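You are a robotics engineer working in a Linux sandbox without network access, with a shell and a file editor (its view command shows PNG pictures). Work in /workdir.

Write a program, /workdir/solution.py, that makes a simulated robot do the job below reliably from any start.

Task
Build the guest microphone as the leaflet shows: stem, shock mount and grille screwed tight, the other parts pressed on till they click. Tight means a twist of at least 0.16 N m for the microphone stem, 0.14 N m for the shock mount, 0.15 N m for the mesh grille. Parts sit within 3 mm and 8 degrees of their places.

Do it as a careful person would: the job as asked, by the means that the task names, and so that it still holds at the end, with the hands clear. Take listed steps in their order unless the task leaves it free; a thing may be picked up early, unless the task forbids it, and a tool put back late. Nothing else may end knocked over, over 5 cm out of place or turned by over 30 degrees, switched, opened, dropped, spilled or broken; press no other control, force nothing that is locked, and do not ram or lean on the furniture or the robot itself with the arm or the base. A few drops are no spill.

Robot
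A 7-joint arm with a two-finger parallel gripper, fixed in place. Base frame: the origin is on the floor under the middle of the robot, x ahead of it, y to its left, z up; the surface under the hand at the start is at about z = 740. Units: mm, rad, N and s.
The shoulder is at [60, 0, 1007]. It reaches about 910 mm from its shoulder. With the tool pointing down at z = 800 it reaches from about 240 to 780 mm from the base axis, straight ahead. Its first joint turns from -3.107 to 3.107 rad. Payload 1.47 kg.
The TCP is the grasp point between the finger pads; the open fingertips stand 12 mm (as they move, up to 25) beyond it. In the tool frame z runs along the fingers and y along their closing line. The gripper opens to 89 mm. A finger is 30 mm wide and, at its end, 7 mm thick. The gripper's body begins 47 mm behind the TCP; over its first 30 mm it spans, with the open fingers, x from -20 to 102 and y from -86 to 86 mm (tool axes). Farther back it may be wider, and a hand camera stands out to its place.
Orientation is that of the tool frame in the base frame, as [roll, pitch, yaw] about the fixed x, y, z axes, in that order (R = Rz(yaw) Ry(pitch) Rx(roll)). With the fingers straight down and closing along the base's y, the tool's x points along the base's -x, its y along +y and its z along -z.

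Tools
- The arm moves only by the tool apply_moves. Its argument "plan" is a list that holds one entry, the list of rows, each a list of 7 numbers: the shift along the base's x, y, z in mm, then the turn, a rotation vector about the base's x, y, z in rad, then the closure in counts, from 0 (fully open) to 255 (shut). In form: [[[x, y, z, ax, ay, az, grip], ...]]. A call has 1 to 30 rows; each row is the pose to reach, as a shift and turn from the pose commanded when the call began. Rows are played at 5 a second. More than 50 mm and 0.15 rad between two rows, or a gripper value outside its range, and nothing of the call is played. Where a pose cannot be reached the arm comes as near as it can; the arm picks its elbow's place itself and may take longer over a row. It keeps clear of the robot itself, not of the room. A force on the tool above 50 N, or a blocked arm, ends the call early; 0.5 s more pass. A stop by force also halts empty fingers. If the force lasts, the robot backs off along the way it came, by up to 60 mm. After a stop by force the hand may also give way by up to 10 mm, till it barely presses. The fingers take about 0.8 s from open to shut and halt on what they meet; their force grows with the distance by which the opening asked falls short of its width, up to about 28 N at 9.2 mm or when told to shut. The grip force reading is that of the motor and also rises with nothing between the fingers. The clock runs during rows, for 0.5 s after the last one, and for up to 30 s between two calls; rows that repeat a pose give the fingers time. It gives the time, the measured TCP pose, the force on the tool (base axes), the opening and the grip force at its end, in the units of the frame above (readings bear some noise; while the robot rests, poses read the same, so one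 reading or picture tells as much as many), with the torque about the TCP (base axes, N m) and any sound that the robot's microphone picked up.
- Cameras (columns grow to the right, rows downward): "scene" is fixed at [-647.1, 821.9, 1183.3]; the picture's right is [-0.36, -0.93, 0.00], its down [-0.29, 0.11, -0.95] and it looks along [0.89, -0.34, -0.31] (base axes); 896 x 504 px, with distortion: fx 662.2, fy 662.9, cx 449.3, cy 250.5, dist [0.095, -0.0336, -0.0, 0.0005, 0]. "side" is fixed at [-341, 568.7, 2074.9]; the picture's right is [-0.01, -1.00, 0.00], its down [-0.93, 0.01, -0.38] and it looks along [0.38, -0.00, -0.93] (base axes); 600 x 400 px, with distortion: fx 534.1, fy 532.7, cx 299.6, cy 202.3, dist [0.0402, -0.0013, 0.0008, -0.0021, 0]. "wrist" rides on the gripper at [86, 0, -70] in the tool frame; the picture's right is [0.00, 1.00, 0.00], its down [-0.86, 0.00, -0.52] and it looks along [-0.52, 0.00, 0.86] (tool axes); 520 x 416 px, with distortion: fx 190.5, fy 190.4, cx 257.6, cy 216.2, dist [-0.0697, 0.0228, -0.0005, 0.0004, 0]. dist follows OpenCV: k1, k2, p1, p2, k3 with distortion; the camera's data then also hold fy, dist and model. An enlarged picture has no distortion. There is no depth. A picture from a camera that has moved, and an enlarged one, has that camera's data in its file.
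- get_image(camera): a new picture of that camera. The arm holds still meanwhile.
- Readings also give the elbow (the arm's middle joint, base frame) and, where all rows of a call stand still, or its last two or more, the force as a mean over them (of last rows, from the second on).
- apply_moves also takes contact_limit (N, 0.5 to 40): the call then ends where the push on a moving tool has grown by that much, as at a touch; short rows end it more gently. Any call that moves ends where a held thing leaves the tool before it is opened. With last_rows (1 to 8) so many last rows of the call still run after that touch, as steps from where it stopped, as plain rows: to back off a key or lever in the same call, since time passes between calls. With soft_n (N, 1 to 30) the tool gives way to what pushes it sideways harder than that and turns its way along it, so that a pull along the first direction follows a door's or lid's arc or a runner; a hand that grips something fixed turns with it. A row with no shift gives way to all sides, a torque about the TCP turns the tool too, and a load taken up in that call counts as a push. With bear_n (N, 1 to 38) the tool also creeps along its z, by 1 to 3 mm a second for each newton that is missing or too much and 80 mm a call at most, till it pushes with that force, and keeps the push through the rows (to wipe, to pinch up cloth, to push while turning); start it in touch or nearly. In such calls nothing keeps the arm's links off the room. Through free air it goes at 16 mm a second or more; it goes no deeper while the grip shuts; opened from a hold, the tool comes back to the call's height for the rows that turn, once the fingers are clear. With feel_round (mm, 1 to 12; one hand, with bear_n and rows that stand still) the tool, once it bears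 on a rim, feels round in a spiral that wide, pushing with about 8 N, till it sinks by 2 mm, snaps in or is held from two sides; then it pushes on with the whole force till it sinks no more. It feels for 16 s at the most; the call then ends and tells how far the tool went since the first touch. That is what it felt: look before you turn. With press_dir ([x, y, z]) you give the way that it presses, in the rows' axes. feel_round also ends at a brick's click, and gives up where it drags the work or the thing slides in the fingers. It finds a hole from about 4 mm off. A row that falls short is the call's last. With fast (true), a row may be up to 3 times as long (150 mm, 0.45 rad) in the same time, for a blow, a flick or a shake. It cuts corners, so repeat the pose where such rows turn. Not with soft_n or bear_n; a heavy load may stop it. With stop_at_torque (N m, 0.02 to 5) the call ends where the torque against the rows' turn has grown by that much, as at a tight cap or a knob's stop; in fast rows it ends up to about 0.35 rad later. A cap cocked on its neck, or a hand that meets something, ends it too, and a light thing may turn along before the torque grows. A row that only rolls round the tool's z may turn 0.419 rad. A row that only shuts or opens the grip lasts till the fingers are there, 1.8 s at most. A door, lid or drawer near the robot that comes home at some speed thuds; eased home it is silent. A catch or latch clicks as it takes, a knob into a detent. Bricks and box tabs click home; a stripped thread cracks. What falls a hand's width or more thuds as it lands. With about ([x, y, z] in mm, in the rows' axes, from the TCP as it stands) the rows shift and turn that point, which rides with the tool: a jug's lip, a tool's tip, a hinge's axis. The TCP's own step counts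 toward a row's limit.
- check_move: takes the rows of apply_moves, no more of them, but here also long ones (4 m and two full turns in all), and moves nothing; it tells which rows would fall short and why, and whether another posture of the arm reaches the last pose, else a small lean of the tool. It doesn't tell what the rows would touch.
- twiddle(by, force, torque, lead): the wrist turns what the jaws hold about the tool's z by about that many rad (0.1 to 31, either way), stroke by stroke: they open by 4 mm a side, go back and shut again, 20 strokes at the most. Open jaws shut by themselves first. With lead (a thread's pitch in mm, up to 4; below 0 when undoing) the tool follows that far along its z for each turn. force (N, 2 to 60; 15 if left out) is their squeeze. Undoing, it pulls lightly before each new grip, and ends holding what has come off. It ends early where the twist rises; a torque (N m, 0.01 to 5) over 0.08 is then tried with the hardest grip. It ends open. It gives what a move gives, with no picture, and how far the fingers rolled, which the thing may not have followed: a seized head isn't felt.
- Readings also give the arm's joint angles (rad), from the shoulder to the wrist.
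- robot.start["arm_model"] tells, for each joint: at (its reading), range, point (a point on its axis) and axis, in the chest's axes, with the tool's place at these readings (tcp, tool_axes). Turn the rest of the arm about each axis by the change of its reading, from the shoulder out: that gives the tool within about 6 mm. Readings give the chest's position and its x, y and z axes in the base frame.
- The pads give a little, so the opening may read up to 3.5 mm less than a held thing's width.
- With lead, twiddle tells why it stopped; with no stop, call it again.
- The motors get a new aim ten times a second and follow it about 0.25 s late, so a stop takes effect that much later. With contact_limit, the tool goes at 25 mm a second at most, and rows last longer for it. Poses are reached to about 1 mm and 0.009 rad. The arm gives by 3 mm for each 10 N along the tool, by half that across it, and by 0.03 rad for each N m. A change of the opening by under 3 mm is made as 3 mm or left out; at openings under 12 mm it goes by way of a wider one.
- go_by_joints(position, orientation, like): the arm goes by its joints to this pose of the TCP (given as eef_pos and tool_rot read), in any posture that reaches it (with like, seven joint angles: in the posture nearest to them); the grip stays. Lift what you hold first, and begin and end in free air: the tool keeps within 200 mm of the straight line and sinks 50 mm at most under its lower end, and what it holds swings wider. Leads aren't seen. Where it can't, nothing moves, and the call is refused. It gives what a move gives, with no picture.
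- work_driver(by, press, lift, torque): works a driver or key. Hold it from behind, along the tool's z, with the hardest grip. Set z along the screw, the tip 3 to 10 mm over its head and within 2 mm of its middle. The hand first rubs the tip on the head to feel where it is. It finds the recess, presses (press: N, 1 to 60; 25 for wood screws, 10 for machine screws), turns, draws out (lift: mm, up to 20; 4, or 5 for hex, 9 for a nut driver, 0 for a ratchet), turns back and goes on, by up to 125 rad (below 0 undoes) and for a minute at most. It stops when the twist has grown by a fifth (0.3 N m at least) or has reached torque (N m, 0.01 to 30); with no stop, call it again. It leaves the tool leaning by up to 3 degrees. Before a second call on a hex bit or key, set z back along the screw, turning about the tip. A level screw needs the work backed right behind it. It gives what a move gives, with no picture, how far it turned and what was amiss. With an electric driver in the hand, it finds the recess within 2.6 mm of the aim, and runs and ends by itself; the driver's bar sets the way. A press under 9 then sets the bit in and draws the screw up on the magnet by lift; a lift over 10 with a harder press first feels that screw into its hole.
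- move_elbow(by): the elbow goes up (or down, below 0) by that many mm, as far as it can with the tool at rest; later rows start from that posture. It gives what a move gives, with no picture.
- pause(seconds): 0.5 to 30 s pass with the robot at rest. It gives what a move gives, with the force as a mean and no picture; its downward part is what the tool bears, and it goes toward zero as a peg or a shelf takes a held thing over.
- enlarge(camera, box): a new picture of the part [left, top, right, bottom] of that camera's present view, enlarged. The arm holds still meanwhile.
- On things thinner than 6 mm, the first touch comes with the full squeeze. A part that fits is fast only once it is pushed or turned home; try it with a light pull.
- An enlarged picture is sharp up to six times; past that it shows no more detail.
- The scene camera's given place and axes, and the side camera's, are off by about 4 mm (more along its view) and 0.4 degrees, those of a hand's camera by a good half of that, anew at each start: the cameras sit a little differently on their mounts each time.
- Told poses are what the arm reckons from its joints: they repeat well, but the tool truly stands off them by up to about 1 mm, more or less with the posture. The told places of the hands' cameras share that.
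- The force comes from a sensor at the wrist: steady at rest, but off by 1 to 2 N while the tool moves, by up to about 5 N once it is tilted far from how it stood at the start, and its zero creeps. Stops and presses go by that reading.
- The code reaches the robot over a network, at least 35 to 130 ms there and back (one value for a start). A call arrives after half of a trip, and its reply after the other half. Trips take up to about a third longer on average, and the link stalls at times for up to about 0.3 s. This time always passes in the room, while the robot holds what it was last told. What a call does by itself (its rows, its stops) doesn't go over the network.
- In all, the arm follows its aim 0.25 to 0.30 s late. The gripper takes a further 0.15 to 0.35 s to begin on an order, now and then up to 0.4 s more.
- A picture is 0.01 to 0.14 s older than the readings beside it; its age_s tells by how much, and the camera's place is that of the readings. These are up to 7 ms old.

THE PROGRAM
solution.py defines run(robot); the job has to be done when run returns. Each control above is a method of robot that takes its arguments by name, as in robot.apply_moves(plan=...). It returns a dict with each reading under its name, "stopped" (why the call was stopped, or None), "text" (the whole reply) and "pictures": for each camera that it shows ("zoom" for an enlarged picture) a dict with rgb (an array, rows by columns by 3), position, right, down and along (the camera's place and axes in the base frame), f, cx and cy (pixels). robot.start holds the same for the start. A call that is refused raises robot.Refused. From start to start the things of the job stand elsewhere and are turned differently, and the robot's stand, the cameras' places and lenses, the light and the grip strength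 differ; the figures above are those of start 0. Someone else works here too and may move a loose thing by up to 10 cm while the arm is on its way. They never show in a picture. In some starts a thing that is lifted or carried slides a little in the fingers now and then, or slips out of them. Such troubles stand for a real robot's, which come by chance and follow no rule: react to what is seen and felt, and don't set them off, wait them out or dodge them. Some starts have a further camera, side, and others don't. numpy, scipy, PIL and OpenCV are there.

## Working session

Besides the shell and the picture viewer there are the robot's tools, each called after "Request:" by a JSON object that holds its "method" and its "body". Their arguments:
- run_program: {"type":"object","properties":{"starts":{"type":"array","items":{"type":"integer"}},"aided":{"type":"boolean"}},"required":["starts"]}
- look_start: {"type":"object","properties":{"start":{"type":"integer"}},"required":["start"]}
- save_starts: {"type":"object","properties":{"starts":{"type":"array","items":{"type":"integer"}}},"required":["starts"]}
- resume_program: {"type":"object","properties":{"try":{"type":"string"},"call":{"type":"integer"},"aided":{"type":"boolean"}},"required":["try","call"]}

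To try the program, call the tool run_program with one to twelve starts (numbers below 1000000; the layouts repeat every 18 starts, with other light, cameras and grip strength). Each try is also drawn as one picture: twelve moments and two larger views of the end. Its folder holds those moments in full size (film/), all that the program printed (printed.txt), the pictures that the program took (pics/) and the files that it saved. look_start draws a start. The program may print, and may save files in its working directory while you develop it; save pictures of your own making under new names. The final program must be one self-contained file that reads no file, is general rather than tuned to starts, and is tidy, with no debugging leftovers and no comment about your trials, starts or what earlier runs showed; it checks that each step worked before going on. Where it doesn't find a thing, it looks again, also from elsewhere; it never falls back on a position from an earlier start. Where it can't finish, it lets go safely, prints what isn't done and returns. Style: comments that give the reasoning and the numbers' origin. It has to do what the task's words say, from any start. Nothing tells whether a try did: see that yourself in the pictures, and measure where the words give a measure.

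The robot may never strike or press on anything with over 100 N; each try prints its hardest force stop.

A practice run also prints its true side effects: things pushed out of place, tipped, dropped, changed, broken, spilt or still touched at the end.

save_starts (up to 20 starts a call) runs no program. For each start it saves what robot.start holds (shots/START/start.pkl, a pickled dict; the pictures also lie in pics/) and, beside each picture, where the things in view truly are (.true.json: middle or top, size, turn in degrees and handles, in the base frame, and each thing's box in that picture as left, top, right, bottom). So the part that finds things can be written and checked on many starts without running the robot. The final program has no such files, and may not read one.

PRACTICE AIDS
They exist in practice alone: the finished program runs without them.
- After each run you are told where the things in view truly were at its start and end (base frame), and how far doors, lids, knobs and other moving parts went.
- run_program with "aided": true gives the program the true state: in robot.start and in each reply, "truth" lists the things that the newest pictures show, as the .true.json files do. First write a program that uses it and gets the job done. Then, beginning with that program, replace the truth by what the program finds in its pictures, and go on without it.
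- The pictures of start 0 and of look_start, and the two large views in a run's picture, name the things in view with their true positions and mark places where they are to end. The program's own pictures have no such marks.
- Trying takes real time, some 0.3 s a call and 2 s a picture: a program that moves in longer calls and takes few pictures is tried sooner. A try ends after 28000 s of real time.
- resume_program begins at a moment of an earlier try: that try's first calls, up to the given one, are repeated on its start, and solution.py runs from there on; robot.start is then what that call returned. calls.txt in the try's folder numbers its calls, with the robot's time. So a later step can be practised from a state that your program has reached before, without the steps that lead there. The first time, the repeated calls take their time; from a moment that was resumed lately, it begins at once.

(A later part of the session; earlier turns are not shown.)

```bash
cd /workdir; cat src/c_arm.py; cat harness.py
```

```text
# ----------------------------------------------------------------------------------------------
# The arm
# ----------------------------------------------------------------------------------------------

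FULL_OPENING = 89.0
FINGER_HALF_WIDTH = 15.0
HAND_DOWN = turned(EY, np.pi)  # fingers down; the camera is on the -x side and looks along +x
SAFE_Z = 1040.0  # TCP height at which the fingertips pass 10 mm or more over the leaflet


def tip_reach(opening):
    """How far the fingertips stand beyond the TCP: 12 mm open, 25 shut, on 55 mm links."""
    return np.sqrt(55.0 ** 2 - (opening / 2 - 9.0) ** 2) - 30.0


def box_points(x, y, z, spacing):
    """Points on the faces of a box with the given ranges."""
    axes = [np.linspace(a, b, int(np.ceil(abs(b - a) / spacing)) + 1) for a, b in (x, y, z)]
    points = grid(*axes)
    return points[np.any((points == points.min(0)) | (points == points.max(0)), axis=1)]


def gripper_pieces(opening):
    """The gripper's outside in the tool frame, from the data sheet and from pictures of it."""
    tip, pad = tip_reach(opening), opening / 2
    width = (-FINGER_HALF_WIDTH, FINGER_HALF_WIDTH)
    finger = np.concatenate([box_points(width, (pad, pad + 7), (tip - 16, tip), 8),
                             grid([-5, 5], [pad + 14], [tip - 20, tip - 9]),  # a rib on its back
                             box_points(width, (pad, pad + 14), (tip - 60, tip - 28), 16)])
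    knuckle = box_points((-12, 12), (pad + 14, 57 + opening / 3), (-90, tip - 60), 24)
    palm = box_points((-25, 25), (-52, 52), (-75, -47), 26)
    return [finger, finger * [1, -1, 1], knuckle, knuckle * [1, -1, 1], palm]


def hand_points(opening):
    return np.concatenate([
        *gripper_pieces(opening),
        box_points((-38, 38), (-52, 52), (-150, -95), 28),  # housing
        box_points((-58, -38), (-16, 16), (-119, -80), 20),  # the box on its back
        box_points((-38, 38), (-58, 58), (-200, -170), 39),  # flange and its plug
        box_points((72, 104), (-17, 17), (-102, -60), 17),  # camera
        box_points((50, 80), (-15, 15), (-135, -115), 30),  # its bracket
    ])


LINK_RADII = np.array([55.0] * 7 + [60, 55, 48])
# A mast stands on the robot at about (-105, 170). The upper arm meets it with the first joint at
# 1.85, and turns of the hand can add 0.3 to what is planned.
MAST_SIDE = 1.55


class Kinematics:
    """The arm's joints, for many poses at once, with the elbow upright (third joint at zero)."""

    def __init__(self, start):
        model = start["arm_model"]
        chest = pose(start["chest position"])
        chest[:3, :3] = np.transpose(start["chest axes"])
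        tool = pose(model["tcp"])
        tool[:3, :3] = np.transpose(model["tool_axes"])
        self.tool = chest @ tool
        self.readings = np.array(model["at"])
        self.points = carry(chest, np.array(model["point"]))
        self.axes = unit(np.array(model["axis"]) @ chest[:3, :3].T)
        # Plans stay off the stops, the stretched elbow and the straight wrist (sixth joint at
        # zero), where the wrist would flip.
        self.low, self.high = (np.array(model["range"]) + [0.08, -0.08]).T
        self.low[3], self.low[5] = 0.45, 0.25

    def forward(self, joints):
        """Tool poses, and a point and the direction of each joint's axis."""
        frame = np.tile(np.eye(4), (len(joints), 1, 1))
        points, axes = [], []
        for point, axis, change in zip(self.points, self.axes, (joints - self.readings).T):
            points.append(carry(frame, point[None])[:, 0])
            axes.append(frame[:, :3, :3] @ axis)
            frame = frame @ pose(point) @ turned(axis, change) @ pose(-point)
        return frame @ self.tool, np.stack(points, axis=1), np.stack(axes, axis=1)

    def follow(self, tools, seed):
        """Joint angles near the seed for each tool pose (damped least squares), and which fit."""
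        joints = np.array(np.broadcast_to(seed, (len(tools), 7)))
        joints[:, 0] += joints[:, 2]
        joints[:, 2] = 0
        scale = np.array([1 / 300] * 3 + [1] * 3)  # 300 mm weigh as much as a radian
        active = np.arange(len(tools))
        for _ in range(40):
            reached, points, axes = self.forward(joints[active])
            error = step_between(reached, tools[active]) * scale
            far = length(error) > 5e-4
            if not far.any():
                return joints, np.ones(len(tools), bool)
            levers = np.cross(axes, place_of(reached)[:, None] - points)
            jacobian = (np.concatenate([levers, axes], axis=2) * scale)[far]
            jacobian[:, 2] = 0
            normal = jacobian @ np.swapaxes(jacobian, 1, 2) + 1e-3 * np.eye(7)
            change = np.linalg.solve(normal, jacobian @ error[far, :, None])[..., 0]
            active = active[far]
            joints[active] += change / np.maximum(1, np.abs(change).max(1, keepdims=True) / 0.4)
        return joints, ~np.isin(np.arange(len(tools)), active)

    def solve(self, tools):
        """Joint angles for each tool pose, and which of them are usable."""
        away = place_of(tools) - 250 * axis_of(tools) - self.points[0]  # shoulder to wrist
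        seed = np.tile([0.0, 0.3, 0.0, 1.7, 0.0, 1.2, 0.0], (len(tools), 1))
        seed[:, 0] = np.arctan2(away[:, 1], away[:, 0])
        seed[:, 6] = wrapped(seed[:, 0] - heading_of(tools))
        joints, fits = self.follow(tools, seed)
        joints[:, [0, 4, 6]] = wrapped(joints[:, [0, 4, 6]])
        return joints, fits & np.all((joints > self.low) & (joints < self.high), axis=1)

    def link_centres(self, joints):
        """Centres of balls that hold the forearm, the elbow and the wrist."""
        tools, points, axes = self.forward(joints)
        forearm = [points[:, 5] - axes[:, 4] * back for back in range(0, 350, 57)]
        return np.stack(forearm + [points[:, 3], points[:, 6],
                                   place_of(tools) - 240 * axis_of(tools)], axis=1)


class Arm:
    """Moves the hand through what is known of the room, and keeps the last readings."""

    def __init__(self, robot, room):
        self.robot, self.room = robot, room
        self.kinematics = Kinematics(robot.start)
        self.asked_opening = FULL_OPENING
        self.held = None  # the part in the fingers
        self.hold = None  # its pose in the tool frame
        self.held_width = 0.0
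        self.clicked = False  # since this was last cleared
        self.read(robot.start)

    def read(self, reply):
        self.reply = reply
        turn = Rotation.from_euler("xyz", reply["tool_rot"]).as_rotvec()
        self.tool = pose(reply["eef_pos"], turn)
        self.joints = np.array(reply["joint angles"])
        self.opening = reply["gripper_width"]
        heard = str(reply.get("heard"))  # a push fit snaps going in, and pops coming out
        self.clicked = (self.clicked or "snap" in heard or "click" in heard) and "pop" not in heard
        if self.held:
            self.held.pose = self.tool @ self.hold

    def take_hold(self, part, hold):
        self.held, self.hold = part, hold
        part.pose = self.tool @ hold

    def play(self, steps, **options):
        """Runs rows (shift and turn from here) and tells whether a stop ended them."""
        closure = np.clip(255 * (1 - self.asked_opening / FULL_OPENING), 0, 255)
        rows = [[*map(float, step), float(closure)] for step in steps]
        try:
            self.read(self.robot.apply_moves(plan=[rows], **options))
        except self.robot.Refused as refusal:
            raise Setback(f"a move was refused ({refusal})") from refusal
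        stop = self.reply["stopped"] or ""
        if self.held and self.opening < self.held_width / 2:
            self.held = None
            raise Slipped("it slipped out of the fingers")
        if self.held and "left the tool" in stop:
            raise Slipped("the pads no longer feel it")
        if "robot's body" in stop:
            raise Cramped("the arm came too near the robot's body")
        if "passed its limit" in stop or "blocked" in stop:
            raise Setback("the hand met something")
        return bool(stop)

    def set_opening(self, opening):
        self.asked_opening = min(opening, FULL_OPENING)
        self.play(np.zeros((1, 6)))

    def bear(self, force, rows, **options):
        """Presses down with a force for so many rows."""
        self.play(np.zeros((rows, 6)), bear_n=force, press_dir=[0, 0, -1], **options)

    def relax(self, force):
        """Takes off such a push. The arm's aim then lies about 0.75 mm a newton deeper than the
        hand; a stop by force on the way up brings the two together again."""
        self.play(np.outer(np.linspace(0.075, 0.75, 10) * force, [0, 0, 1, 0, 0, 0]),
                  contact_limit=force / 2)

    def right_elbow(self, slack):
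        """The elbow drifts aside as the hand turns. Past the slack (mm), it is put upright."""
        joints, _ = self.kinematics.follow(self.tool[None], self.joints)
        if length(self.kinematics.forward(joints)[1][0, 3] - self.reply["elbow"]) > slack:
            with suppress(self.robot.Refused):
                self.read(self.robot.move_elbow(by=80))

    def glide(self, *legs):
        """Runs along chains of close poses, easing off at the end of each chain."""
        path, stalls = np.concatenate([self._eased(leg) for leg in legs]), 0
        while len(path):
            if stalls or len(path) > 8:
                self.right_elbow(15 if self.joints[0] > MAST_SIDE - 0.2 else 45)
            steps = step_between(self.tool, path[:30 if not stalls else 2])
            # Rotation vectors jump at half a turn, so a call ends short of that.
            count = int(np.argmax(np.append(length(steps[:, 3:]) > 2.4, True)))
            try:
                self.play(steps[:count])
            except Cramped:  # go on from there in short calls, with the elbow raised between them
                stalls += 1
                if stalls > 2:
                    raise
                left = step_between(self.tool, path[:count])
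                path = path[np.argmin(length(left[:, :3]) + 300 * length(left[:, 3:])):]
                continue
            if length(place_of(self.tool) - place_of(path[count - 1])) > 12:
                raise Setback("the arm fell short of its aim")
            path = path[count:]

    @staticmethod
    def _eased(leg):
        steps = step_between(leg[:-1], leg[1:])
        # A row may go 50 mm and 0.15 rad; the rest is room for the arm's lag.
        cost = np.maximum(length(steps[:, :3]) / 45, length(steps[:, 3:]) / 0.115) + 1e-9
        along = np.append(0, np.cumsum(cost))
        paces = np.array([0.5] + [1.0] * max(0, int(np.ceil(along[-1] - 1.3))) + [0.6, 0.2])
        marks = np.interp(np.cumsum(paces) / paces.sum() * along[-1], along, np.arange(len(leg)))
        index = np.minimum(marks.astype(int), len(steps) - 1)
        return stepped(leg[index], steps[index] * (marks - index)[:, None])

    def slide(self, target):
        """A straight move."""
        self.glide(np.stack([self.tool, target]))

    def feel(self, target, pace=20.0, force=3.5):
        """A straight move, by pace mm a row, that ends at a touch; tells whether it did.

        The force reads up to 2 N off on the move, so a lighter touch could not be trusted.
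        """
        step = step_between(self.tool, target)
        count = int(np.clip(np.ceil(max(length(step[:3]) / pace, length(step[3:]) / 0.1)), 1, 30))
        return self.play(np.outer(np.arange(1, count + 1) / count, step), contact_limit=force)

    def moving_points(self):
        points = hand_points(self.opening)
        if self.held:
            shape = self.held.shape
            points = np.r_[points, carry(self.hold, np.r_[shape.extremes, shape.spots[:100]])]
        return points

    def gaps(self, tools, joints, points, ignore=()):
        """For each pose: the gaps between things and the arm, which carries these points in its
        tool frame, and the arm's least height over the table."""
        room, ignore = self.room, (*ignore, self.held)
        links, hand = self.kinematics.link_centres(joints), carry(tools, points)
        column = length(hand[..., :2] - self.kinematics.points[0, :2]) - 75  # the arm's own foot
        gaps = np.c_[room.distance(links, ignore, horizon=90) - LINK_RADII,
                     np.minimum(room.distance(hand, ignore), column)]
        return gaps, np.minimum((room.height(links) - LINK_RADII).min(1), room.height(hand).min(1))

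    def ranked(self, paths, points, margin, ignore=(), merits=0.0):
        """Of short paths (a stack of stacks of poses), those that the arm can follow with a
        margin to all things. First come those with most air round them and least travel."""
        keep = np.flatnonzero(self.room.height(carry(paths, points)).min(axis=(1, 2)) > 1.5)
        if len(keep):
            joints, usable = self.kinematics.solve(paths[keep].reshape(-1, 4, 4))
            usable = usable.reshape(len(keep), -1).all(1)
            keep, joints = keep[usable], joints.reshape(len(keep), -1, 7)[usable]
        if not len(keep):
            return paths[keep]
        gaps, heights = self.gaps(paths[keep].reshape(-1, 4, 4), joints.reshape(-1, 7), points, ignore)
        gaps, heights = gaps.reshape(len(keep), -1), heights.reshape(len(keep), -1)
        free = (gaps.min(1) > margin) & (heights.min(1) > 1.5)
        cost = (np.sqrt(((30 - gaps).clip(0) ** 2).sum(1)) / 10
                + 2 * length(joints[:, 0] - self.joints)
                + 10 * (np.abs(joints[..., 6]).max(1) - 2.4).clip(0)  # the last joint near its stop
                + 60 * (joints[..., 0].max(1) - MAST_SIDE).clip(0)
                - np.broadcast_to(merits, len(paths))[keep])
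        return paths[keep[free][np.argsort(cost[free])]]

    def climb(self, tool, joints, points, inward):
        """The way up from a pose, perhaps sloping towards the robot, as far as it is in reach
        and has 12 mm of air (or, less a little, as much as at its foot). Gives poses and joints."""
        slope = UP + inward * unit((self.kinematics.points[0] - place_of(tool)) * (1, 1, 0))
        tools = shifted(tool, np.outer(np.arange(0, 460, 10), slope))
        joints, fits = self.kinematics.follow(tools, joints)
        gaps = self.gaps(tools, joints, points)[0].min(1)
        good = fits & (joints[:, 3] > 0.4) & (gaps >= min(12, gaps[0] - 2))
        count = 1 + np.argmin(np.append(good[1:], False))
        return tools[:count], joints[:count]

    def route(self, target):
        """Legs of the lowest free way to a pose: up, across by the joints, down. Or None."""
        kinematics, points = self.kinematics, self.moving_points()
        ends = (self.tool, self.joints), (target, kinematics.solve(target[None])[0][0])
        lowest = min(self.tool[2, 3], target[2, 3])
        for slopes in product((0, 0.7), repeat=2):
            climbs = [self.climb(*end, points, slope) for end, slope in zip(ends, slopes)]
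            for level in lowest + np.arange(0, 400, 30):
                (up, first), (down, last) = (
                    (tools[:count], joints[count - 1]) for tools, joints in climbs
                    for count in [max(1, np.sum(tools[:, 2, 3] < level + 5))])
                middle = np.linspace(first, last, int(np.abs(last - first).max() / 0.03) + 2)
                across = kinematics.forward(middle)[0]
                # Across, the hand keeps 18 mm of air (less only near an end that has less), and
                # stays over the height of loose parts, since one may have been moved unseen.
                gaps, heights = self.gaps(across, middle, points)
                gaps, way = gaps.min(1), np.abs(middle - first).max(1)
                needed = np.minimum(gaps[0] - 1 + 25 * way, gaps[-1] - 1 + 25 * (way[-1] - way))
                if np.all(gaps >= np.clip(needed, 3, 18)) and heights.min() > 64:
                    across[0], across[-1] = up[-1], down[-1]
                    return [leg for leg in (up, across, down[::-1]) if len(leg) > 1]
        return None

    def allows(self, poses):
        """Asks the robot whether it can follow these poses without meeting itself."""
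        rows, turn = [], np.zeros(3)
        for step in step_between(self.tool, poses):  # past half a turn, keep the way round
            ways = step[3:] + np.outer((0, -2 * np.pi), unit(step[3:]))
            turn = ways[np.argmin(length(ways - turn))]
            rows.append([*map(float, step[:3]), *map(float, turn), 0.0])
        try:
            return "fall short" not in self.robot.check_move(plan=[rows])["text"]
        except self.robot.Refused:
            return False

    def go_to_first(self, paths):
        """Goes to the start of the first of these paths to which there is a way; gives that path,
        or None."""
        for path in paths[:8]:
            legs = self.route(path[0])
            if legs:
                way = np.concatenate(legs)
                if self.allows(np.r_[way[np.linspace(0, len(way) - 1, 16).astype(int)], path]):
                    self.glide(*legs)
                    return path
        return None
# development wrapper: logs calls, fits and truth
import time as _t, traceback as _tb, os as _os, pickle as _pk
_log=open('log.txt','w',buffering=1); _truth={}; _B=[None]; _n=[0]; _last=[None]; _views=[]
np.set_printoptions(precision=2,suppress=True,linewidth=200)
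def L(*a): print(*a,file=_log)
class _Proxy:
    def __init__(s,r):
        s._r=r; s.start=r.start; s.Refused=r.Refused; s._note(r.start)
    def _note(s,r):
        for t in r.get('truth') or []:
            o=_truth.get(t['name']); _truth[t['name']]=t
            if o and np.linalg.norm(np.subtract(o['centre'],t['centre']))>8 and not(_B[0] and _B[0].arm.held and _B[0].arm.held.name==t['name']): L(f"  TRUTH {t['name']} {o['centre']} -> {t['centre']} tilt {t['tilt']} at #{_n[0]}")
    def __getattr__(s,name):
        f=getattr(s._r,name)
        def g(**k):
            _n[0]+=1
            try: r=f(**k)
            except Exception as e: L(f'  #{_n[0]} {name} REFUSED {e}'); raise
            s._note(r)
            if name in('apply_moves','move_elbow'):
                rows=k.get('plan',[[[0]]])[0]; o={a:b for a,b in k.items() if a not in('plan','press_dir')}
                L(f"  #{_n[0]} t={r['time_s']} n={len(rows)} {np.array(rows[-1])} {o or ''} -> {r['eef_pos']} w={r['gripper_width']} F={r['force']} Mz={r['moment'][2]} q={np.array(r['joint angles'])} {r.get('heard') or ''} {(r['stopped'] or '')[:90]}")
            elif name=='check_move':
                if 'every row' not in r['text']: L(f'  #{_n[0]} check {r["text"][:200]}')
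            elif name=='enlarge': _last[0]=r['pictures']['zoom']['rgb']
            return r
        return g
def _err(t):
    tr=_truth.get(t.name)
    if t is None: return 'none'
    if t.pose is None: return f'{t.name} None'
    s=f'{t.name} c={t.centre.round(1)} tilt={np.degrees(tilt_of(t.pose)):.1f}'
    if tr: s+=f" err={(t.centre-tr['centre']).round(1)} true tilt={tr['tilt']}"
    if t.name in('microphone foot','pop screen'): s+=f" yaw={np.degrees(heading_of(t.pose)):.1f}/{tr and tr['yaw']}"
    return s
def _draw(view,things,tag):
    im=(255*(view.rgb[:,:,::-1]/255)**0.75).astype(np.uint8).copy()
    im[~np.isfinite(view.logs[...,0])]//=2
    for t in things:
        if t.pose is None: continue
        c=visible_edges(t,view,[o for o in _B[0].room.known() if o.name!=t.name])
        for u in view.pixels(carry(t.pose,t.shape.edges[c])):
            if np.abs(u).max()<5000: cv2.circle(im,tuple((u*8).round().astype(int)),6,(0,0,255),-1,cv2.LINE_AA,3)
    _os.makedirs('o',exist_ok=True); cv2.imwrite(f'o/{view.n:04d}_{tag}.jpg',im)
def _wrap(cls,name,after=None,before=True):
    f=getattr(cls,name)
    def g(self,*a,**k):
        if before: L(f"{name} {a[0].name if a and hasattr(a[0],'name') else ''} cpu={_t.process_time():.0f}")
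        try: r=f(self,*a,**k)
        except Setback as e:
            if before: L(f'SETBACK in {name}: {e}')
            raise
        if after: after(self,r,*a,**k)
        return r
    setattr(cls,name,g)
_sup=[0]; _sups=[]; _fe=fit_edges
def fit_edges(*a,**k):
    r=_fe(*a,**k); _sup[0]=r[0]; _sups.append(r[0]); return r
_merit=[0,0]
def _a(s,r,*a): r.rgb=_last[0]; r.n=_n[0]; _views.append(r); del _views[:-12]
_wrap(Eyes,'take',_a,False)
def _a(s,r,*a): _merit[1]=_merit[0]; _merit[0]=r[0]
_wrap(Search,'best',_a,False)
def _a(s,r,t,*a):
    t=copy(t); t.pose=r
    if t.name=='microphone foot': t.shape=FOOT_SHAPE
    L(f'  spot {_merit[0]:.2f} {_merit[1]:.2f}',_err(t))
_wrap(Eyes,'spot',_a,False)
def _a(s,r):
    for t in s.room.known(): L('  =',_err(t))
    L('  correction',step_between(np.eye(4),s.correction)*[1,1,1,1e3,1e3,1e3])
    for v in _views[-12:]: _draw(v,s.room.known(),'survey')
    cv2.imwrite(f'o/{_n[0]:04d}_clutter.jpg',(s.room.clutter.clip(0,60)*4).astype(np.uint8))
_wrap(Eyes,'survey',_a)
def _a(s,r,*a): L('  calibrate supports',np.array(_sups[-10:]))
_wrap(Eyes,'calibrate',_a)
def _a(s,r,t):
    L(f'  inspect {r} {_merit[0]:.2f}',_err(t))
    for v in _views[-3:]: _draw(v,[t],'inspect')
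_wrap(Eyes,'inspect',_a)
def _a(s,r,t,v):
    L('  on_seat',r is not None,np.array(_sups[-12:]))
_wrap(Eyes,'find_on_seat',_a,False)
def _a(s,r,t,v,*a,**k): L(f'  check {r} {_sup[0]:.2f} pic {v.n}',_err(t)); _draw(v,[t]+([s.arm.held] if s.arm.held else []),'check')
_wrap(Eyes,'check',_a,False)
_ch=Eyes.check_hold
def _g(s,vs):
    h=s.arm.hold; p=s.arm.held; del _sups[:]; r=_ch(s,vs); tr=_truth.get(p.name)
    L(f'  hold {r} H0={_sups[0]:.2f} H1={np.nanmax(_sups[1:]):.2f} pic {vs[0].n} moved {step_between(h,s.arm.hold)*[1,1,1,57,57,57]}',_err(p),'tool err',tr and ((p.centre-tr['centre'])@s.arm.tool[:3,:3]).round(1))
    for v in vs: _draw(v,[p],'hold')
    _pk.dump(dict(name=p.name,hold=h,tool=s.arm.tool,opening=s.arm.opening,truth=tr,views=[(cv2.imencode('.jpg',v.rgb,[1,97])[1],v.frame,v.focal,v.middle) for v in vs]),open(f'o/{vs[0].n:04d}_hold.pkl','wb'))
    return r
Eyes.check_hold=_g
_ap=Builder.approach
def _g(s,p):
    _pk.dump(dict(part=p.name,poses={t.name:t.pose for t in [s.room.board,*s.room.known()]},built=len(s.room.built),clutter=s.room.clutter.astype(np.float16),reply={k:v for k,v in s.arm.reply.items() if k not in('pictures','truth')}),open(f'o/{_n[0]:04d}_room.pkl','wb'))
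    return _ap(s,p)
Builder.approach=_g
def _a(s,r,p): L(f'  approach slant={180-np.degrees(tilt_of(r[1])):.0f} lean={180-np.degrees(tilt_of(r[0])):.0f} hold={place_of(r[1])}')
_wrap(Builder,'approach',_a)
def _a(s,r,p): L(f'  inserted over_seat={p.pose[2,3]-s.room.home(p)[2,3]:.1f}')
_wrap(Builder,'insert',_a)
for _m in ('pick','park','screw','press','back_off','advance','retire'): _wrap(Builder,_m)
def _a(s,r,*a): _B[0]=s
_wrap(Builder,'__init__',_a,False)
_run=run
def run(robot):
    t0=_t.time()
    try: _run(_Proxy(robot))
    except Exception: L(_tb.format_exc()); print('CRASH',_tb.format_exc()[-300:])
    L(f'END calls={_n[0]} real={_t.time()-t0:.0f} cpu={_t.process_time():.0f}')
```

```bash
cd /workdir; cat src/d_vision.py
```

```text
# ----------------------------------------------------------------------------------------------
# Seeing
# ----------------------------------------------------------------------------------------------

# Colours as measured on the things: log of red over green, of blue over green and of brightness,
# each less that of the board in the same light; then the spread of each.
PALETTE = np.array([
    [0.01, 0.00, -0.10, 0.045, 0.03, 0.35],  # BOARD
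    [0.47, -0.08, 0.20, 0.035, 0.035, 0.30],  # WOOD
    [0.33, 0.10, 0.15, 0.08, 0.06, 0.35],  # STEEL
    [0.34, 0.14, -0.65, 0.09, 0.05, 0.22],  # BLACK
    [0.33, 0.12, -0.20, 0.06, 0.05, 0.18],  # GREY
    [0.37, 0.09, 0.55, 0.04, 0.05, 0.22],  # WHITE
    [0.06, 0.38, -0.10, 0.07, 0.07, 0.30],  # BLUE
    [0.38, -0.38, -0.10, 0.12, 0.14, 0.40],  # GOLD
    [0.76, -0.38, 0.00, 0.07, 0.12, 0.25],  # ORANGE
    [0.78, -0.25, -0.65, 0.08, 0.12, 0.20],  # CAVITY
], np.float32)


def camera_pose(picture):
    frame = pose(picture["position"])
    frame[:3, :3] = np.transpose([picture[axis] for axis in ("right", "down", "along")])
    return frame


class View:
    """An enlarged (so undistorted) picture, and the camera's pose."""

    def __init__(self, picture, tint=None):
        # Logarithms make contrasts the same in light and shade; the 20 keeps black's grain down.
        self.logs = cv2.GaussianBlur(np.log(picture["rgb"].astype(np.float32) + 20), (0, 0), 0.9)
        self.focal, self.middle = picture["f"], np.array([picture["cx"], picture["cy"]])
        self.frame = camera_pose(picture)
        self.tint = tint  # the board's colour in this camera

    @cached_property
    def tones(self):
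        red, green, blue = np.moveaxis(self.logs, 2, 0)
        return np.dstack([red - green, blue - green, (red + green + blue) / 3])

    @property
    def green(self):
        """The board whatever the colour cast: its red is about 0.33 and its blue 0.17 under."""
        return (self.tones[..., 0] < -0.18) & (self.tones[..., 1] < -0.04)

    @cached_property
    def likeness(self):
        """For each pixel and colour, how much more it is like that than like the ground."""
        fits = np.dstack([np.exp(-0.5 * (((self.tones - self.tint - row[:3]) / row[3:]) ** 2).sum(2))
                          for row in PALETTE])
        rivals = fits[..., [BOARD, WOOD]].sum(2, keepdims=True) * (np.arange(len(PALETTE)) > WOOD)
        return fits / (fits + rivals + 0.04)

    @property
    def eye(self):
        return place_of(self.frame)

    def local(self, points):
        return (points - self.eye) @ self.frame[:3, :3]

    def pixels(self, points):
        local = self.local(points)
        return self.middle + self.focal * local[..., :2] / np.maximum(local[..., 2:], 1)

    def sample(self, image, pixels):
        """An image's values at a 2-D array of pixels; NaN where they fall outside."""
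        return cv2.remap(image, pixels.astype(np.float32), None, cv2.INTER_LINEAR,
                         borderMode=cv2.BORDER_CONSTANT, borderValue=[np.nan] * 4)


def hidden(points, eye, things):
    """Which of the points lie behind these things, as seen from the eye."""
    strides = np.r_[1.5, 3, 5, np.arange(8, 40, 4), np.arange(40, 300, 7)]
    rays = points[:, None] + unit(eye - points)[:, None] * strides[:, None]
    covered = np.zeros(len(points), bool)
    for thing in things:
        covered |= thing.shape.distance(thing.pose, rays, 0).min(1) < -0.5
    return covered


def visible_edges(thing, view, others):
    """Indices of the edge samples that should show in this view."""
    shape = thing.shape
    towards = unit(carry(inv(thing.pose), view.eye[None]) - shape.edges)
    faces = ((shape.before * towards).sum(1) > 0) * 1 + ((shape.after * towards).sum(1) > 0)
    chosen = np.flatnonzero((faces == 1) | (faces == 2) & shape.marked)
    # Edges that run towards the eye crowd together in the picture: thin them out to match.
    crosswise = np.cumsum(length(np.cross(shape.tangents, towards))[chosen])
    chosen = chosen[np.diff(np.floor(crosswise), prepend=0) > 0]
    return chosen[~hidden(carry(thing.pose, shape.edges[chosen]), view.eye, [thing, *others])]


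def edge_misses(view, points, tangents, reach):
    """Looks for the picture's edge within reach (mm) across each of these edge samples.

    Gives for those in the picture: the points, how far off the edge lies (mm), how clear it is
    (0 to 1), and the direction in which the point would have to go.
    """
    pixels = view.pixels(points)
    along = unit(view.pixels(points + 0.1 * tangents) - pixels)
    across = along[:, ::-1] * [1, -1]
    local = view.local(points)
    per_mm = view.focal / local[:, 2]
    offsets = np.linspace(-1, 1, 25) * np.maximum(reach * per_mm, 2.5)[:, None]
    line = pixels[:, None] + across[:, None] * offsets[..., None]
    along = along * np.maximum(0.6 * per_mm, 1)[:, None]  # a mean over 3 mm evens the mesh out
    slope = sum(side * view.sample(view.logs, line + (side * across + aside * along)[:, None])
                for side in (-1, 1) for aside in range(-2, 3)) / 5
    inside = np.isfinite(slope).all(axis=(1, 2))
    strength = np.nan_to_num(length(slope))
    # Steps of 0.15 (in logs, over 2 px) are well above the board's lines and the wood's grain.
    clear = strength[:, 1:-1] ** 2 / (strength[:, 1:-1] ** 2 + 0.15 ** 2)
    peaks = (strength[:, 1:-1] >= strength[:, :-2]) & (strength[:, 1:-1] > strength[:, 2:])
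    nearness = np.exp(-0.7 * np.linspace(-1, 1, 25)[1:-1] ** 2)
    rows, best = np.arange(len(points)), np.argmax(clear * peaks * nearness, axis=1)
    a, b, c = (strength[rows, best + k] for k in range(3))
    between = np.clip(0.5 * (c - a) / np.maximum(2 * b - a - c, 1e-6), -0.5, 0.5)
    miss = (offsets[rows, best + 1] + between * (offsets[:, 1] - offsets[:, 0])) / per_mm
    way = np.c_[across, -(across * local[:, :2]).sum(1) / local[:, 2]] @ view.frame[:3, :3].T
    return points[inside], miss[inside], (clear * peaks)[rows, best][inside], way[inside]


Fit = namedtuple("Fit", "support count correction")


def fit_edges(thing, views, spread, others=(), reaches=(5, 4, 3, 2, 1.3, 1.3), camera_spread=0):
    """Moves the thing's pose till its edges lie on those of the pictures.

    The spread tells how far it may be off (shift in mm, turn in rad; 0 holds it). With a camera
    spread (mm), the camera's place on the hand is fitted too and the views are corrected. Gives
    the share of the edge samples that were found in place (none if too few are in view to tell),
    their count, and the correction of the camera.
    """
    spreads = np.r_[spread, [camera_spread] * 3]
    moved, correction, support = np.zeros(9), np.eye(4), 0.0
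    for reach in reaches:
        rows, misses, clears = [], [], []
        for view in views:
            chosen = visible_edges(thing, view, others)
            if not len(chosen):
                continue
            points, miss, clear, way = edge_misses(
                view, carry(thing.pose, thing.shape.edges[chosen]),
                thing.shape.tangents[chosen] @ thing.pose[:3, :3].T, reach)
            turning = np.cross(points - thing.centre, way)
            rows.append(np.c_[way, turning, -way @ view.frame[:3, :3]] * spreads)
            misses.append(miss)
            clears.append(clear)
        if sum(map(len, misses)) < 12:
            return Fit(0.0, 0, correction)
        rows, misses, clears = map(np.concatenate, (rows, misses, clears))
        step = np.zeros(9)
        for _ in range(4):  # reweighted least squares, so that stray edges count for little
            weights = clears / (1 + ((misses - rows @ step) / (0.3 * reach)) ** 2)
            normal = rows.T @ (rows * weights[:, None]) + np.eye(9)
            step = np.linalg.solve(normal, rows.T @ (weights * misses) - moved)
        support = np.mean(clears * np.exp(-((misses - rows @ step) / 0.8) ** 2))
        moved, step, centre = moved + step, step * spreads, thing.centre
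        thing.pose = pose(centre + step[:3], step[3:6]) @ pose(-centre) @ thing.pose
        correction = correction @ pose(step[6:])
        for view in views:
            view.frame = view.frame @ pose(step[6:])
    return Fit(support, len(misses), correction)


def hulls_of(things):
    return [carry(thing.pose, hull) for thing in things for hull in thing.shape.hulls]


def blanked(view, image, hulls):
    """A copy of an image of the view, with NaN where the solids round these point sets show."""
    mask = np.zeros(image.shape[:2], np.uint8)
    for points in hulls:
        points = points[view.local(points)[:, 2] > 10]
        if len(points) > 2:
            cv2.fillConvexPoly(mask, cv2.convexHull(view.pixels(points).astype(np.int32)), 1)
    image = image.astype(np.float32)
    image[cv2.dilate(mask, np.ones((5, 5), np.uint8)) > 0] = np.nan
    return image


def from_above(views, images, height):
    """The images as maps of a level plane; NaN where one does not show it."""
    return np.array([view.sample(image, view.pixels(MAP + UP * height))
                     for view, image in zip(views, images)])


def known_mean(values, weights=1.0, axis=0, slack=1e-6):
    """A weighted mean that passes over NaN; slack pulls it to zero where little is known."""
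    weights = weights * np.isfinite(values)
    return (np.nan_to_num(values) * weights).sum(axis) / (weights.sum(axis) + slack)


def green_patch(views):
    """Pose and size of the rectangle round the largest green patch on the table, or None."""
    maps = from_above(views, [view.green.astype(np.float32) for view in views], BOARD_Z)
    mask = (np.nan_to_num(maps).max(0) > 0.5).astype(np.uint8)
    mask = cv2.morphologyEx(mask, cv2.MORPH_OPEN, np.ones((3, 3), np.uint8))
    count, labels, stats, _ = cv2.connectedComponentsWithStats(mask)
    if count < 2 or stats[1:, cv2.CC_STAT_AREA].max() * CELL ** 2 < 0.1 * BOARD_SIZE.prod():
        return None
    cells = MAP[labels == 1 + np.argmax(stats[1:, cv2.CC_STAT_AREA])]
    middle, size, degrees = cv2.minAreaRect(cells[:, :2].astype(np.float32))
    frame = pose((*middle, TABLE_Z), UP * np.radians(degrees + 90 * (size[0] < size[1])))
    if frame[:2, 1] @ middle < 0:  # its y shall point away from the robot
        frame = frame @ turned(UP, np.pi)
    return frame, np.sort(size)[::-1]


def colour_scores(shape, poses, view, likeness):
    """How well each pose has the thing's colours inside its outline, and not just outside.

    Gives the scores (1 at best) and the share of the thing that the view shows.
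    """
    def look_up(points, colours):
        column, row = np.moveaxis(view.pixels(carry(poses, points)).round().astype(int), -1, 0)
        inside = (row >= 0) & (row < len(likeness)) & (column >= 0) & (column < likeness.shape[1])
        return np.where(inside, likeness[row * inside, column * inside, colours], np.nan)

    towards = unit(carry(inv(poses), view.eye[None])[:, 0] - shape.centre)
    facing = (towards @ shape.normals.T).clip(0)
    within = look_up(shape.spots, shape.colours)
    first = unit(np.cross(towards, (0.8, 0.6, 0.1)))
    outward = (np.cos(full_circle(20))[:, None] * first[:, None]
               + np.sin(full_circle(20))[:, None] * np.cross(towards, first)[:, None])
    halo = shape.extremes[np.argmax(outward @ shape.extremes.T, axis=2)]
    halo = halo + outward * (2.5 + shape.radius / 25)
    sides = np.roll(halo, -1, axis=1) - halo
    around = np.concatenate([look_up(halo + sides * t, -1) for t in (0.1, 0.3, 0.5, 0.7, 0.9)], 1)
    scores = (known_mean(within, facing, axis=1)
              - known_mean(around, np.tile(length(sides), 5), axis=1))
    return scores, known_mean(np.isfinite(within), facing, axis=1)


class Search:
    """Looks for one thing in a set of views, leaving out where some other things show.

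    Patches of its colours give places; there each stance is scored by colour, the best are shaken
    into better poses, and their edges decide.
    """

    def __init__(self, thing, views, room, left_out=()):
        self.thing, self.shape, self.views, self.room = thing, thing.shape, views, room
        self.images = []
        for view in views:  # with a last layer for any of its colours
            any_colour = view.likeness[..., np.unique(self.shape.colours)].max(2)
            image = np.dstack([view.likeness, any_colour])
            self.images.append(blanked(view, image, hulls_of(left_out)))

    def colour(self, poses):
        scores, shares = np.swapaxes([colour_scores(self.shape, poses, view, image)
                                      for view, image in zip(self.views, self.images)], 0, 1)
        return known_mean(scores, shares ** 2, slack=0.1)

    def places(self, allowed):
        """The likeliest of the map's allowed cells: patches of its colours and about its size."""
        height = BOARD_Z + min(self.shape.centre[2], 18)
        layers = [image[..., -1].copy() for image in self.images]
        plan, size = known_mean(from_above(self.views, layers, height)), self.thing.blob / CELL
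        blobs = (cv2.GaussianBlur(plan, (0, 0), 0.6 * size)
                 - cv2.GaussianBlur(plan, (0, 0), 1.5 * size))
        peaks = allowed & (blobs > 0.04) & (blobs == cv2.dilate(blobs, np.ones((7, 7), np.uint8)))
        return MAP[peaks][np.argsort(-blobs[peaks])[:5]]

    def guesses(self, places, offsets):
        """Rough poses at these places: the best standing, lying and upside-down ones."""
        kinds = np.round(tilt_of(self.thing.stances) / (np.pi / 2))
        found = []
        for place in places:
            poses = pose(place + offsets, UP * heading_of(self.room.board.pose))[:, None]
            poses = self.room.settled(self.shape, poses @ self.thing.stances)
            scores = self.colour(poses.reshape(-1, 4, 4)).reshape(poses.shape[:2])
            order = np.argsort(-scores.max(0))
            for kind in np.unique(kinds):
                found += [(scores[:, k].max(), poses[scores[:, k].argmax(), k])
                          for k in order[kinds[order] == kind][:2]]
        found.sort(key=lambda entry: -entry[0])
        return [self.shaken(guess) for score, guess in found[:7] if score > 0.5 * found[0][0]]

    def shaken(self, guess):
        """Moves a pose to the mean of the best of many near ones, in narrowing rounds."""
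        random = np.random.default_rng(0)

        def moved(steps):
            centre = carry(guess, self.shape.centre[None])[0]
            poses = pose(centre + steps[..., :3], steps[..., 3:]) @ pose(-centre) @ guess
            return self.room.settled(self.shape, poses)

        for width in (1, 0.6, 0.3):
            steps = random.normal(size=(100, 6)) * self.thing.shake * width
            guess = moved(steps[np.argsort(-self.colour(moved(steps)))[:12]].mean(0))
        return guess

    def best(self, guesses):
        """The merit (colour score plus share of edges found) and the pose of the best guess."""
        others, results = self.room.known(but=[self.thing]), [(0.0, None)]
        for guess in guesses:
            trial = Thing(self.thing.name, self.shape, pose=guess)
            support = fit_edges(trial, self.views, self.thing.shake, others).support
            doubt = 0.1 * (tilt_of(trial.pose) > 2.4)  # parts are seldom left on their heads
            merit = self.colour(trial.pose[None])[0] + support - doubt
            results.append((merit, trial.pose))
        return max(results, key=lambda result: result[0])
```

```bash
cd /workdir; cat src/e_eyes.py
```

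```text
# ----------------------------------------------------------------------------------------------
# Looking for things with the hand's camera
# ----------------------------------------------------------------------------------------------

LEAST_MERIT = 0.75  # seen closely, a part in its true pose scores 0.95 to 1.6
LEAST_FAR_MERIT = 0.5  # from afar, 0.7 or more
LEAST_SUPPORT = 0.3  # edges found: 0.45 to 0.9 of a thing that is there, under 0.2 of one gone
LEVEL_SPREAD = np.array([1, 1, 0, 0, 0, 0.015])  # of a thing that rests flat: x, y and heading


class Eyes:
    def __init__(self, robot, arm, room):
        self.robot, self.arm, self.room = robot, arm, room
        self.lens = robot.start["pictures"]["wrist"]
        self.mounting = inv(arm.tool) @ camera_pose(self.lens)  # as told, in the tool frame
        self.correction = None  # of that, once it has been measured
        self.tint = None
        self.sweeps = 0
        self.in_doubt = True  # whether things need a new survey
        # The board shows in the first pictures well enough to tell where to look closer.
        patch = green_patch([View(picture) for picture in robot.start["pictures"].values()])
        ahead = np.arctan2(arm.tool[1, 3], arm.tool[0, 3])
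        under_hand = turned(UP, ahead - np.pi / 2) @ pose((0, 500, TABLE_Z))
        room.board.pose = patch[0] if patch else under_hand

    def take(self, box):
        """An enlarged picture, with the gripper blanked out."""
        reply = self.robot.enlarge(camera="wrist", box=[float(side) for side in box])
        view = View(reply["pictures"]["zoom"], self.tint)
        if self.correction is not None:
            view.frame = view.frame @ self.correction
        pieces = [carry(self.arm.tool, piece) for piece in gripper_pieces(self.arm.opening)]
        view.logs = blanked(view, view.logs, pieces)
        return view

    def zoom(self, point, radius):
        """A picture of a ball round a point."""
        lens, (rows, columns) = self.lens, self.lens["rgb"].shape[:2]
        seen = carry(inv(self.arm.tool @ self.mounting), point[None])[0]
        depth = max(seen[2], 30)
        ray = np.clip(seen[:2] / depth, -1.3, 1.3)
        bend = 1 + lens["dist"][0] * (ray @ ray) + lens["dist"][1] * (ray @ ray) ** 2
        middle = np.array([lens["cx"], lens["cy"]]) + lens["f"] * ray * bend
        # Off the axis a ball's picture is stretched; past six times there is no more detail.
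        half = max(lens["f"] * radius / depth * np.sqrt(1 + ray @ ray), rows / 12)
        half = min(half, rows / 2) * np.array([columns / rows, 1])
        middle = np.clip(middle, half, np.array([columns, rows]) - half)
        return self.take([*(middle - half), *(middle + half)])

    def look_at(self, thing):
        return self.zoom(thing.centre, thing.shape.radius + 12)

    def sweep(self):
        """Wide pictures from four stations; each sweep turns the hand another way."""
        arm, (rows, columns) = self.arm, self.lens["rgb"].shape[:2]
        turn = (0, 0.5, -0.5, 1.2, -1.2)[self.sweeps % 5]
        self.sweeps += 1
        views = []
        # With the camera on the far side and a lean of 0.2 rad, the picture above the fingers
        # spans the board and the table's near edge; with 0.7, the board and the leaflet.
        for along, lean in ((-170, 0.2), (0, 0.2), (0, 0.7), (170, 0.2)):
            hand = turned(EX, lean) @ turned(UP, turn - np.pi / 2) @ HAND_DOWN
            offsets = grid([0, -40, 40], [0, -50, 50], [0, 60, 200])
            stations = self.room.board.pose @ pose(offsets + (along, -60, SAFE_Z + 20 - TABLE_Z))
            paths = arm.ranked((stations @ hand)[:, None], arm.moving_points(), 20,
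                               merits=-length(offsets))
            if arm.go_to_first(paths) is None:
                continue
            for left in (0, 0.41):
                view = self.take([left * columns, 0, (left + 0.59) * columns, 0.59 * rows])
                view.logs = blanked(view, view.logs, hulls_of([arm.held] if arm.held else []))
                views.append(view)
        return views

    def find_board(self):
        """Sweeps till the pictures hold the whole board, and gives them."""
        board = self.room.board
        for _ in range(6):
            views = self.sweep()
            if self.correction is not None and views:  # it is measured already, and fixed
                return views
            patch = green_patch(views) if views else None
            if patch is None:
                board.pose = turned(UP, -1.0) @ board.pose  # look further round the robot
                continue
            moved = length(place_of(patch[0]) - place_of(board.pose))
            board.pose = patch[0]
            if moved < 100 and np.abs(patch[1] - BOARD_SIZE).max() < 40:
                self.tint = np.median(np.concatenate([view.tones[view.green] for view in views]), 0)
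                for view in views:
                    view.tint = self.tint
                return views
        raise Setback("the work board is not in sight")

    def spot(self, thing, views, allowed, last):
        """The thing's pose in wide pictures, or None; the last known pose is tried too."""
        room = self.room
        search = Search(thing, views, room, left_out=room.known(but=[thing, room.holder]))
        if thing.blob:
            offsets = grid(*[[-0.5, 0, 0.5]] * 2, [0]) * thing.blob
            guesses = search.guesses(search.places(allowed), offsets)
        else:  # too large to make a patch of its own: try it everywhere
            guesses = search.guesses([np.zeros(3)], MAP[::7, ::7][allowed[::7, ::7]])
        merit, found = search.best(guesses)
        if last is not None and search.best([last])[0] > max(merit - 0.15, LEAST_FAR_MERIT):
            return last  # which may come from a closer look
        return found if merit > LEAST_FAR_MERIT else None

    def survey(self):
        """Finds anew all that is loose on and round the board."""
        room = self.room
        views = self.find_board()
        self.sort_out(views)
        if self.correction is None:
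            self.calibrate(views)
            for thing in room.known(but=[room.foot]):  # the corrected pictures tell better
                thing.pose = None
            fit_edges(room.board, views, 5 * LEVEL_SPREAD, [room.foot])
            self.sort_out(views)
        self.in_doubt = False

    def sort_out(self, views):
        """Tells from wide pictures what is where."""
        room = self.room
        screen, near = room.parts[-1], room.beyond_board(MAP) < 220
        loose = [part for part in room.parts if part not in [*room.built, self.arm.held]]
        last = {thing: thing.pose for thing in [room.foot, *loose]}
        assembly = room.assembly()
        if self.correction is not None:  # from afar it may seem turned round; it is known better
            turn = heading_of(inv(room.board.pose) @ room.foot.pose)
            assembly.stances = stances(assembly.shape, turned(UP, turn + np.linspace(-1, 1, 9)))
        for thing in last:
            thing.pose = None
        room.place_foot(None)
        found = self.spot(assembly, views, near, last[room.foot])
        room.place_foot(last[room.foot] if found is None else found)
        if room.leaflet.pose is None:
            behind = (np.abs(room.on_board(MAP)[..., :2] - (0, 310)) < (250, 130)).all(2)
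            room.leaflet.pose = self.spot(room.leaflet, views, behind, None)
        # Large and plainly coloured parts go first, so that they can't be taken for the others.
        for part in sorted(loose, key=lambda part: (part.round, part.twist > 0, -part.blob)):
            part.pose = self.spot(part, views, near, last[part])
            if part is screen and room.holder.pose is None:
                room.holder.pose = screen.pose
            elif part is screen and screen.pose is None:
                screen.pose = self.spot(room.fallen_screen, views, near, None)
        for part in loose:  # what did not show is still kept clear of
            part.pose = last[part] if part.pose is None else part.pose
        self.map_clutter(views)
        if found is None:
            raise Setback("the microphone foot is not in sight")
        if room.holder.pose is None:  # the hand must not go down beside a tall thing unseen
            raise Setback("the pop screen is not in sight")

    def map_clutter(self, views):
        """Marks the cells that no picture shows as bare table or board, or as a known thing."""
        room = self.room
        bare = [blanked(view, view.likeness[..., [BOARD, WOOD]].max(2), hulls_of(room.known()))
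                for view in views]
        maps = from_above(views, bare, TABLE_Z)
        unknown = np.isfinite(maps).any(0) & (np.nan_to_num(maps).max(0) < 0.25)
        unknown &= room.on_board(MAP)[..., 1] > -BOARD_SIZE[1] / 2  # nearer lies the floor
        # What is under 20 mm wide is a shadow or a fringe.
        unknown = cv2.morphologyEx(np.uint8(unknown), cv2.MORPH_OPEN, np.ones((5, 5), np.uint8))
        room.clutter = cv2.distanceTransform(1 - unknown, cv2.DIST_L2, 5).clip(0, 250) * CELL

    def calibrate(self, far_views):
        """Measures where the camera sits on the hand, and corrects the far pictures by that: the
        foot must be in one place in near pictures with the hand rolled all round. An error in
        the camera's aim cannot be told from one in its place, and is taken up with it."""
        arm, room, foot = self.arm, self.room, self.room.foot
        near_views = []
        outward = np.arctan2(foot.centre[1], foot.centre[0])
        for roll in (0.8, 2.3, -0.8, -2.3):
            stations = (pose(foot.centre + np.outer((145, 200, 260), UP))
                        @ turned(UP, outward + np.pi + roll) @ HAND_DOWN)
            paths = arm.ranked(stations[:, None], arm.moving_points(), 25, merits=(40, 20, 0))
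            if arm.go_to_first(paths) is not None:
                near_views.append(self.look_at(foot))
        results, others = [], room.known(but=[foot])
        for flip in (0, np.pi):  # from afar, the foot's two ends look alike
            trial = Thing(foot.name, foot.shape, pose=foot.pose @ turned(UP, flip))
            views = list(map(copy, near_views))
            fit = fit_edges(trial, views, 5 * LEVEL_SPREAD, others, (8, 6, 4, 3, 2, 2, 1.3, 1.3),
                            camera_spread=2.5)  # as the data sheet gives it
            supports = [fit_edges(copy(trial), [view], LEVEL_SPREAD, others, (1.3,)).support
                        for view in views]
            results.append((supports, trial.pose, fit.correction))
        supports, found, correction = max(results, key=lambda result: sum(result[0]))
        if len(supports) < 2 or min(supports) < LEAST_SUPPORT:
            raise Setback("the foot is not where it seemed to be")
        foot.pose, self.correction = found, correction
        for view in far_views:
            view.frame = view.frame @ correction

    def close_views(self, thing):
        """Pictures of a thing from three sides, from as near as the arm can safely come."""
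        arm, centre, radius = self.arm, thing.centre, thing.shape.radius
        across = np.cross(unit(centre * (1, 1, 0)), UP)
        hands = (turned(across, np.array([0, 0.45]))[:, None] @ turned(UP, full_circle(12))
                 @ HAND_DOWN).reshape(-1, 4, 4)
        # Where in the picture the thing shall be (above the fingers), and how far off.
        aims = unit(grid([-0.45, 0, 0.45], [-0.6, -0.3, 0], [1]))
        aims = np.concatenate([aims * (distance + 1.2 * radius) for distance in (160, 260)])
        places = centre - carry(hands @ self.mounting, aims)
        tools = shifted(hands[:, None], places).reshape(-1, 4, 4)
        sights = place_of(tools @ self.mounting) - centre
        lines = centre + sights[:, None] * np.linspace(0.15, 1, 18)[:, None]
        openness = self.room.distance(lines, ignore=[thing, arm.held]).min(1).clip(0, 25)
        # From about 30 degrees off the vertical both a part's top and its side show.
        merits = openness - length(sights) / 25 - 30 * np.abs(np.arccos(unit(sights)[:, 2]) - 0.52)
        views = []
        for _ in range(3):
            apart = np.min([length(unit(sights) - unit(view.eye - centre)) for view in views]
                           + [np.full(len(tools), 0.7)], axis=0)
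            paths = arm.ranked(tools[:, None], arm.moving_points(), 25, merits=merits + 50 * apart)
            if arm.go_to_first(paths) is not None:
                views.append(self.zoom(centre, radius + 20))
        return views

    def find_on_seat(self, part, views):
        """The part's pose if it is on its place, partly on or askew; else None. Among things of
        like colours, only its edges tell."""
        home = self.room.home(part)
        askew = pose(UP * part.entry, np.cross(UP, turned(UP, full_circle(6))[:, :3, 0]) * 0.35)
        partly = pose(np.outer(np.arange(0, part.entry + 3, 4), UP))
        trials = [Thing(part.name, part.shape, pose=home @ guess) for guess in [*partly, *askew]]
        others = self.room.known(but=[part])
        supports = [fit_edges(trial, views, part.shake, others).support for trial in trials]
        return trials[np.argmax(supports)].pose if max(supports) > 1.4 * LEAST_SUPPORT else None

    def inspect(self, part):
        """Takes a close look where the part is believed to be; tells whether it is there."""
        room = self.room
        views = self.close_views(part)
        if not views:
            raise Setback("the hand can't get near enough to see it")
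        found = self.find_on_seat(part, views) if room.near_home(part) else None
        if found is None:
            search = Search(part, views, room)
            near = grid(*[[-7, 0, 7]] * 2, [0])
            merit, found = search.best([part.pose, *search.guesses([part.centre], near)])
            if found is not None:  # the two ends of a part can look much alike
                flipped = found @ pose(2 * part.shape.centre) @ turned(EY, np.pi)
                merit, found = search.best([found, search.shaken(flipped)])
            if merit < LEAST_MERIT:
                return False
        # The pop screen's faces look alike. Standing, it is to face on the foot as it does now;
        # lying, its upper face is to end away from the microphone, where the hand has room.
        backward = not part.round and found[:3, 0] @ (room.foot.pose[:3, 0] - UP) < 0
        part.pose = found @ turned(UP, np.pi * backward)
        if not part.round and length(place_of(found) - place_of(room.holder.pose)) < 10:
            room.holder.pose = part.pose
        return True

    def locate(self, part):
        room = self.room
        if part.pose is not None and not room.near_home(part):  # it may have slipped in mid-air
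            part.pose = room.settled(part.shape, part.pose)
        for attempt in range(5):
            if attempt == 2:  # it may have dropped onto its own place
                part.pose = shifted(room.home(part), UP * part.rest)
            elif attempt or part.pose is None:
                self.survey()
            if part.pose is not None and self.inspect(part):
                return
            part.pose = None
        raise Setback("it is nowhere in sight")

    def check(self, thing, view, spread, if_hidden=False):
        """Corrects a thing's pose from one picture; tells whether the thing is there."""
        trial = copy(thing)
        others = [other for other in self.room.known() if other.name != thing.name]
        fit = fit_edges(trial, [view], spread, others)
        if fit.support > LEAST_SUPPORT:
            thing.pose = trial.pose
        return fit.support > LEAST_SUPPORT if fit.count else if_hidden

    def check_hold(self, views):
        """Corrects the held part's pose in the fingers; tells whether it was made out.

        The pads fix it across them, so it can only slide and swing between them.
        """
        arm, part, views = self.arm, self.arm.held, list(map(copy, views))
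        sight = (part.centre - views[0].eye) @ arm.tool[:3, :3]
        axes = turned(EY, np.arctan2(sight[0], sight[2]))  # the tool's, with z along that line
        for view in views:
            view.frame = inv(arm.tool @ axes) @ view.frame
        flattening = arm.opening / arm.held_width if part.squeeze else 1
        squashed = inv(arm.hold) @ np.diag([1, flattening, 1, 1]) @ arm.hold
        middle, down = pose(part.shape.centre), -UP @ (arm.tool @ axes)[:3, :3]
        before = inv(axes) @ arm.hold @ middle

        def fitted(stride, spread):
            x, swing, z = stride  # a swing of 1 moves the part's far end by about 1 mm
            start = pose((x, 0, z), EY * swing / (1.5 * part.shape.radius)) @ inv(axes) @ arm.hold
            trial = Thing(part.name, part.shape, pose=start @ squashed)
            fit, found = fit_edges(trial, views, spread), trial.pose @ inv(squashed)
            # One camera tells distance only to 4 mm, and hardly at all for the pop screen, which
            # it sees on edge. But a part either stays put, or its weight draws it straight down.
            step = step_between(before, found @ middle)
            drop = step[0] / down[0] if abs(step[0]) > 1.5 else 0
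            error = step[2] - (drop * down[2] if 0 < drop < 14 else 0)
            if abs(error) < (4 if part.round else 12) and length(step[3:]) < 0.04:
                line = place_of(found @ middle) - views[0].eye
                found = shifted(found, -line * error / line[2])
            return fit, found

        def merit(fit, found):
            """Counts edges, lest a pose gain by hiding some. Long slides are the rarer ones, and
            swings of over 0.15 rad rarer still."""
            step = step_between(before, found @ middle)
            gain = (fit.support - LEAST_SUPPORT) * fit.count / max(kept.count, 50)
            return gain - 0.002 * length(step[:3]) - 5 * length(step[3:]) ** 2

        kept, found = fitted((0, 0, 0), (2.5, 0.4, 2.5, 0.004, 0.008, 0.004))
        fit = kept
        strides = grid([-7, 0, 7], [-7, 0, 7], [0])
        if kept.support < 1.5 * LEAST_SUPPORT:
            strides = grid(*[np.arange(-21, 22, 7)] * 2, [-6, 6])
        slid = max((fitted(stride, (2.5, 0.4, 2.5, 0.004, 0.05, 0.004)) for stride in strides),
                   key=lambda result: merit(*result))
        if merit(*slid) > merit(kept, found) + 0.08:
            fit, found = slid
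        if fit.support > LEAST_SUPPORT:
            arm.take_hold(part, axes @ found)
        return fit.support > LEAST_SUPPORT
```

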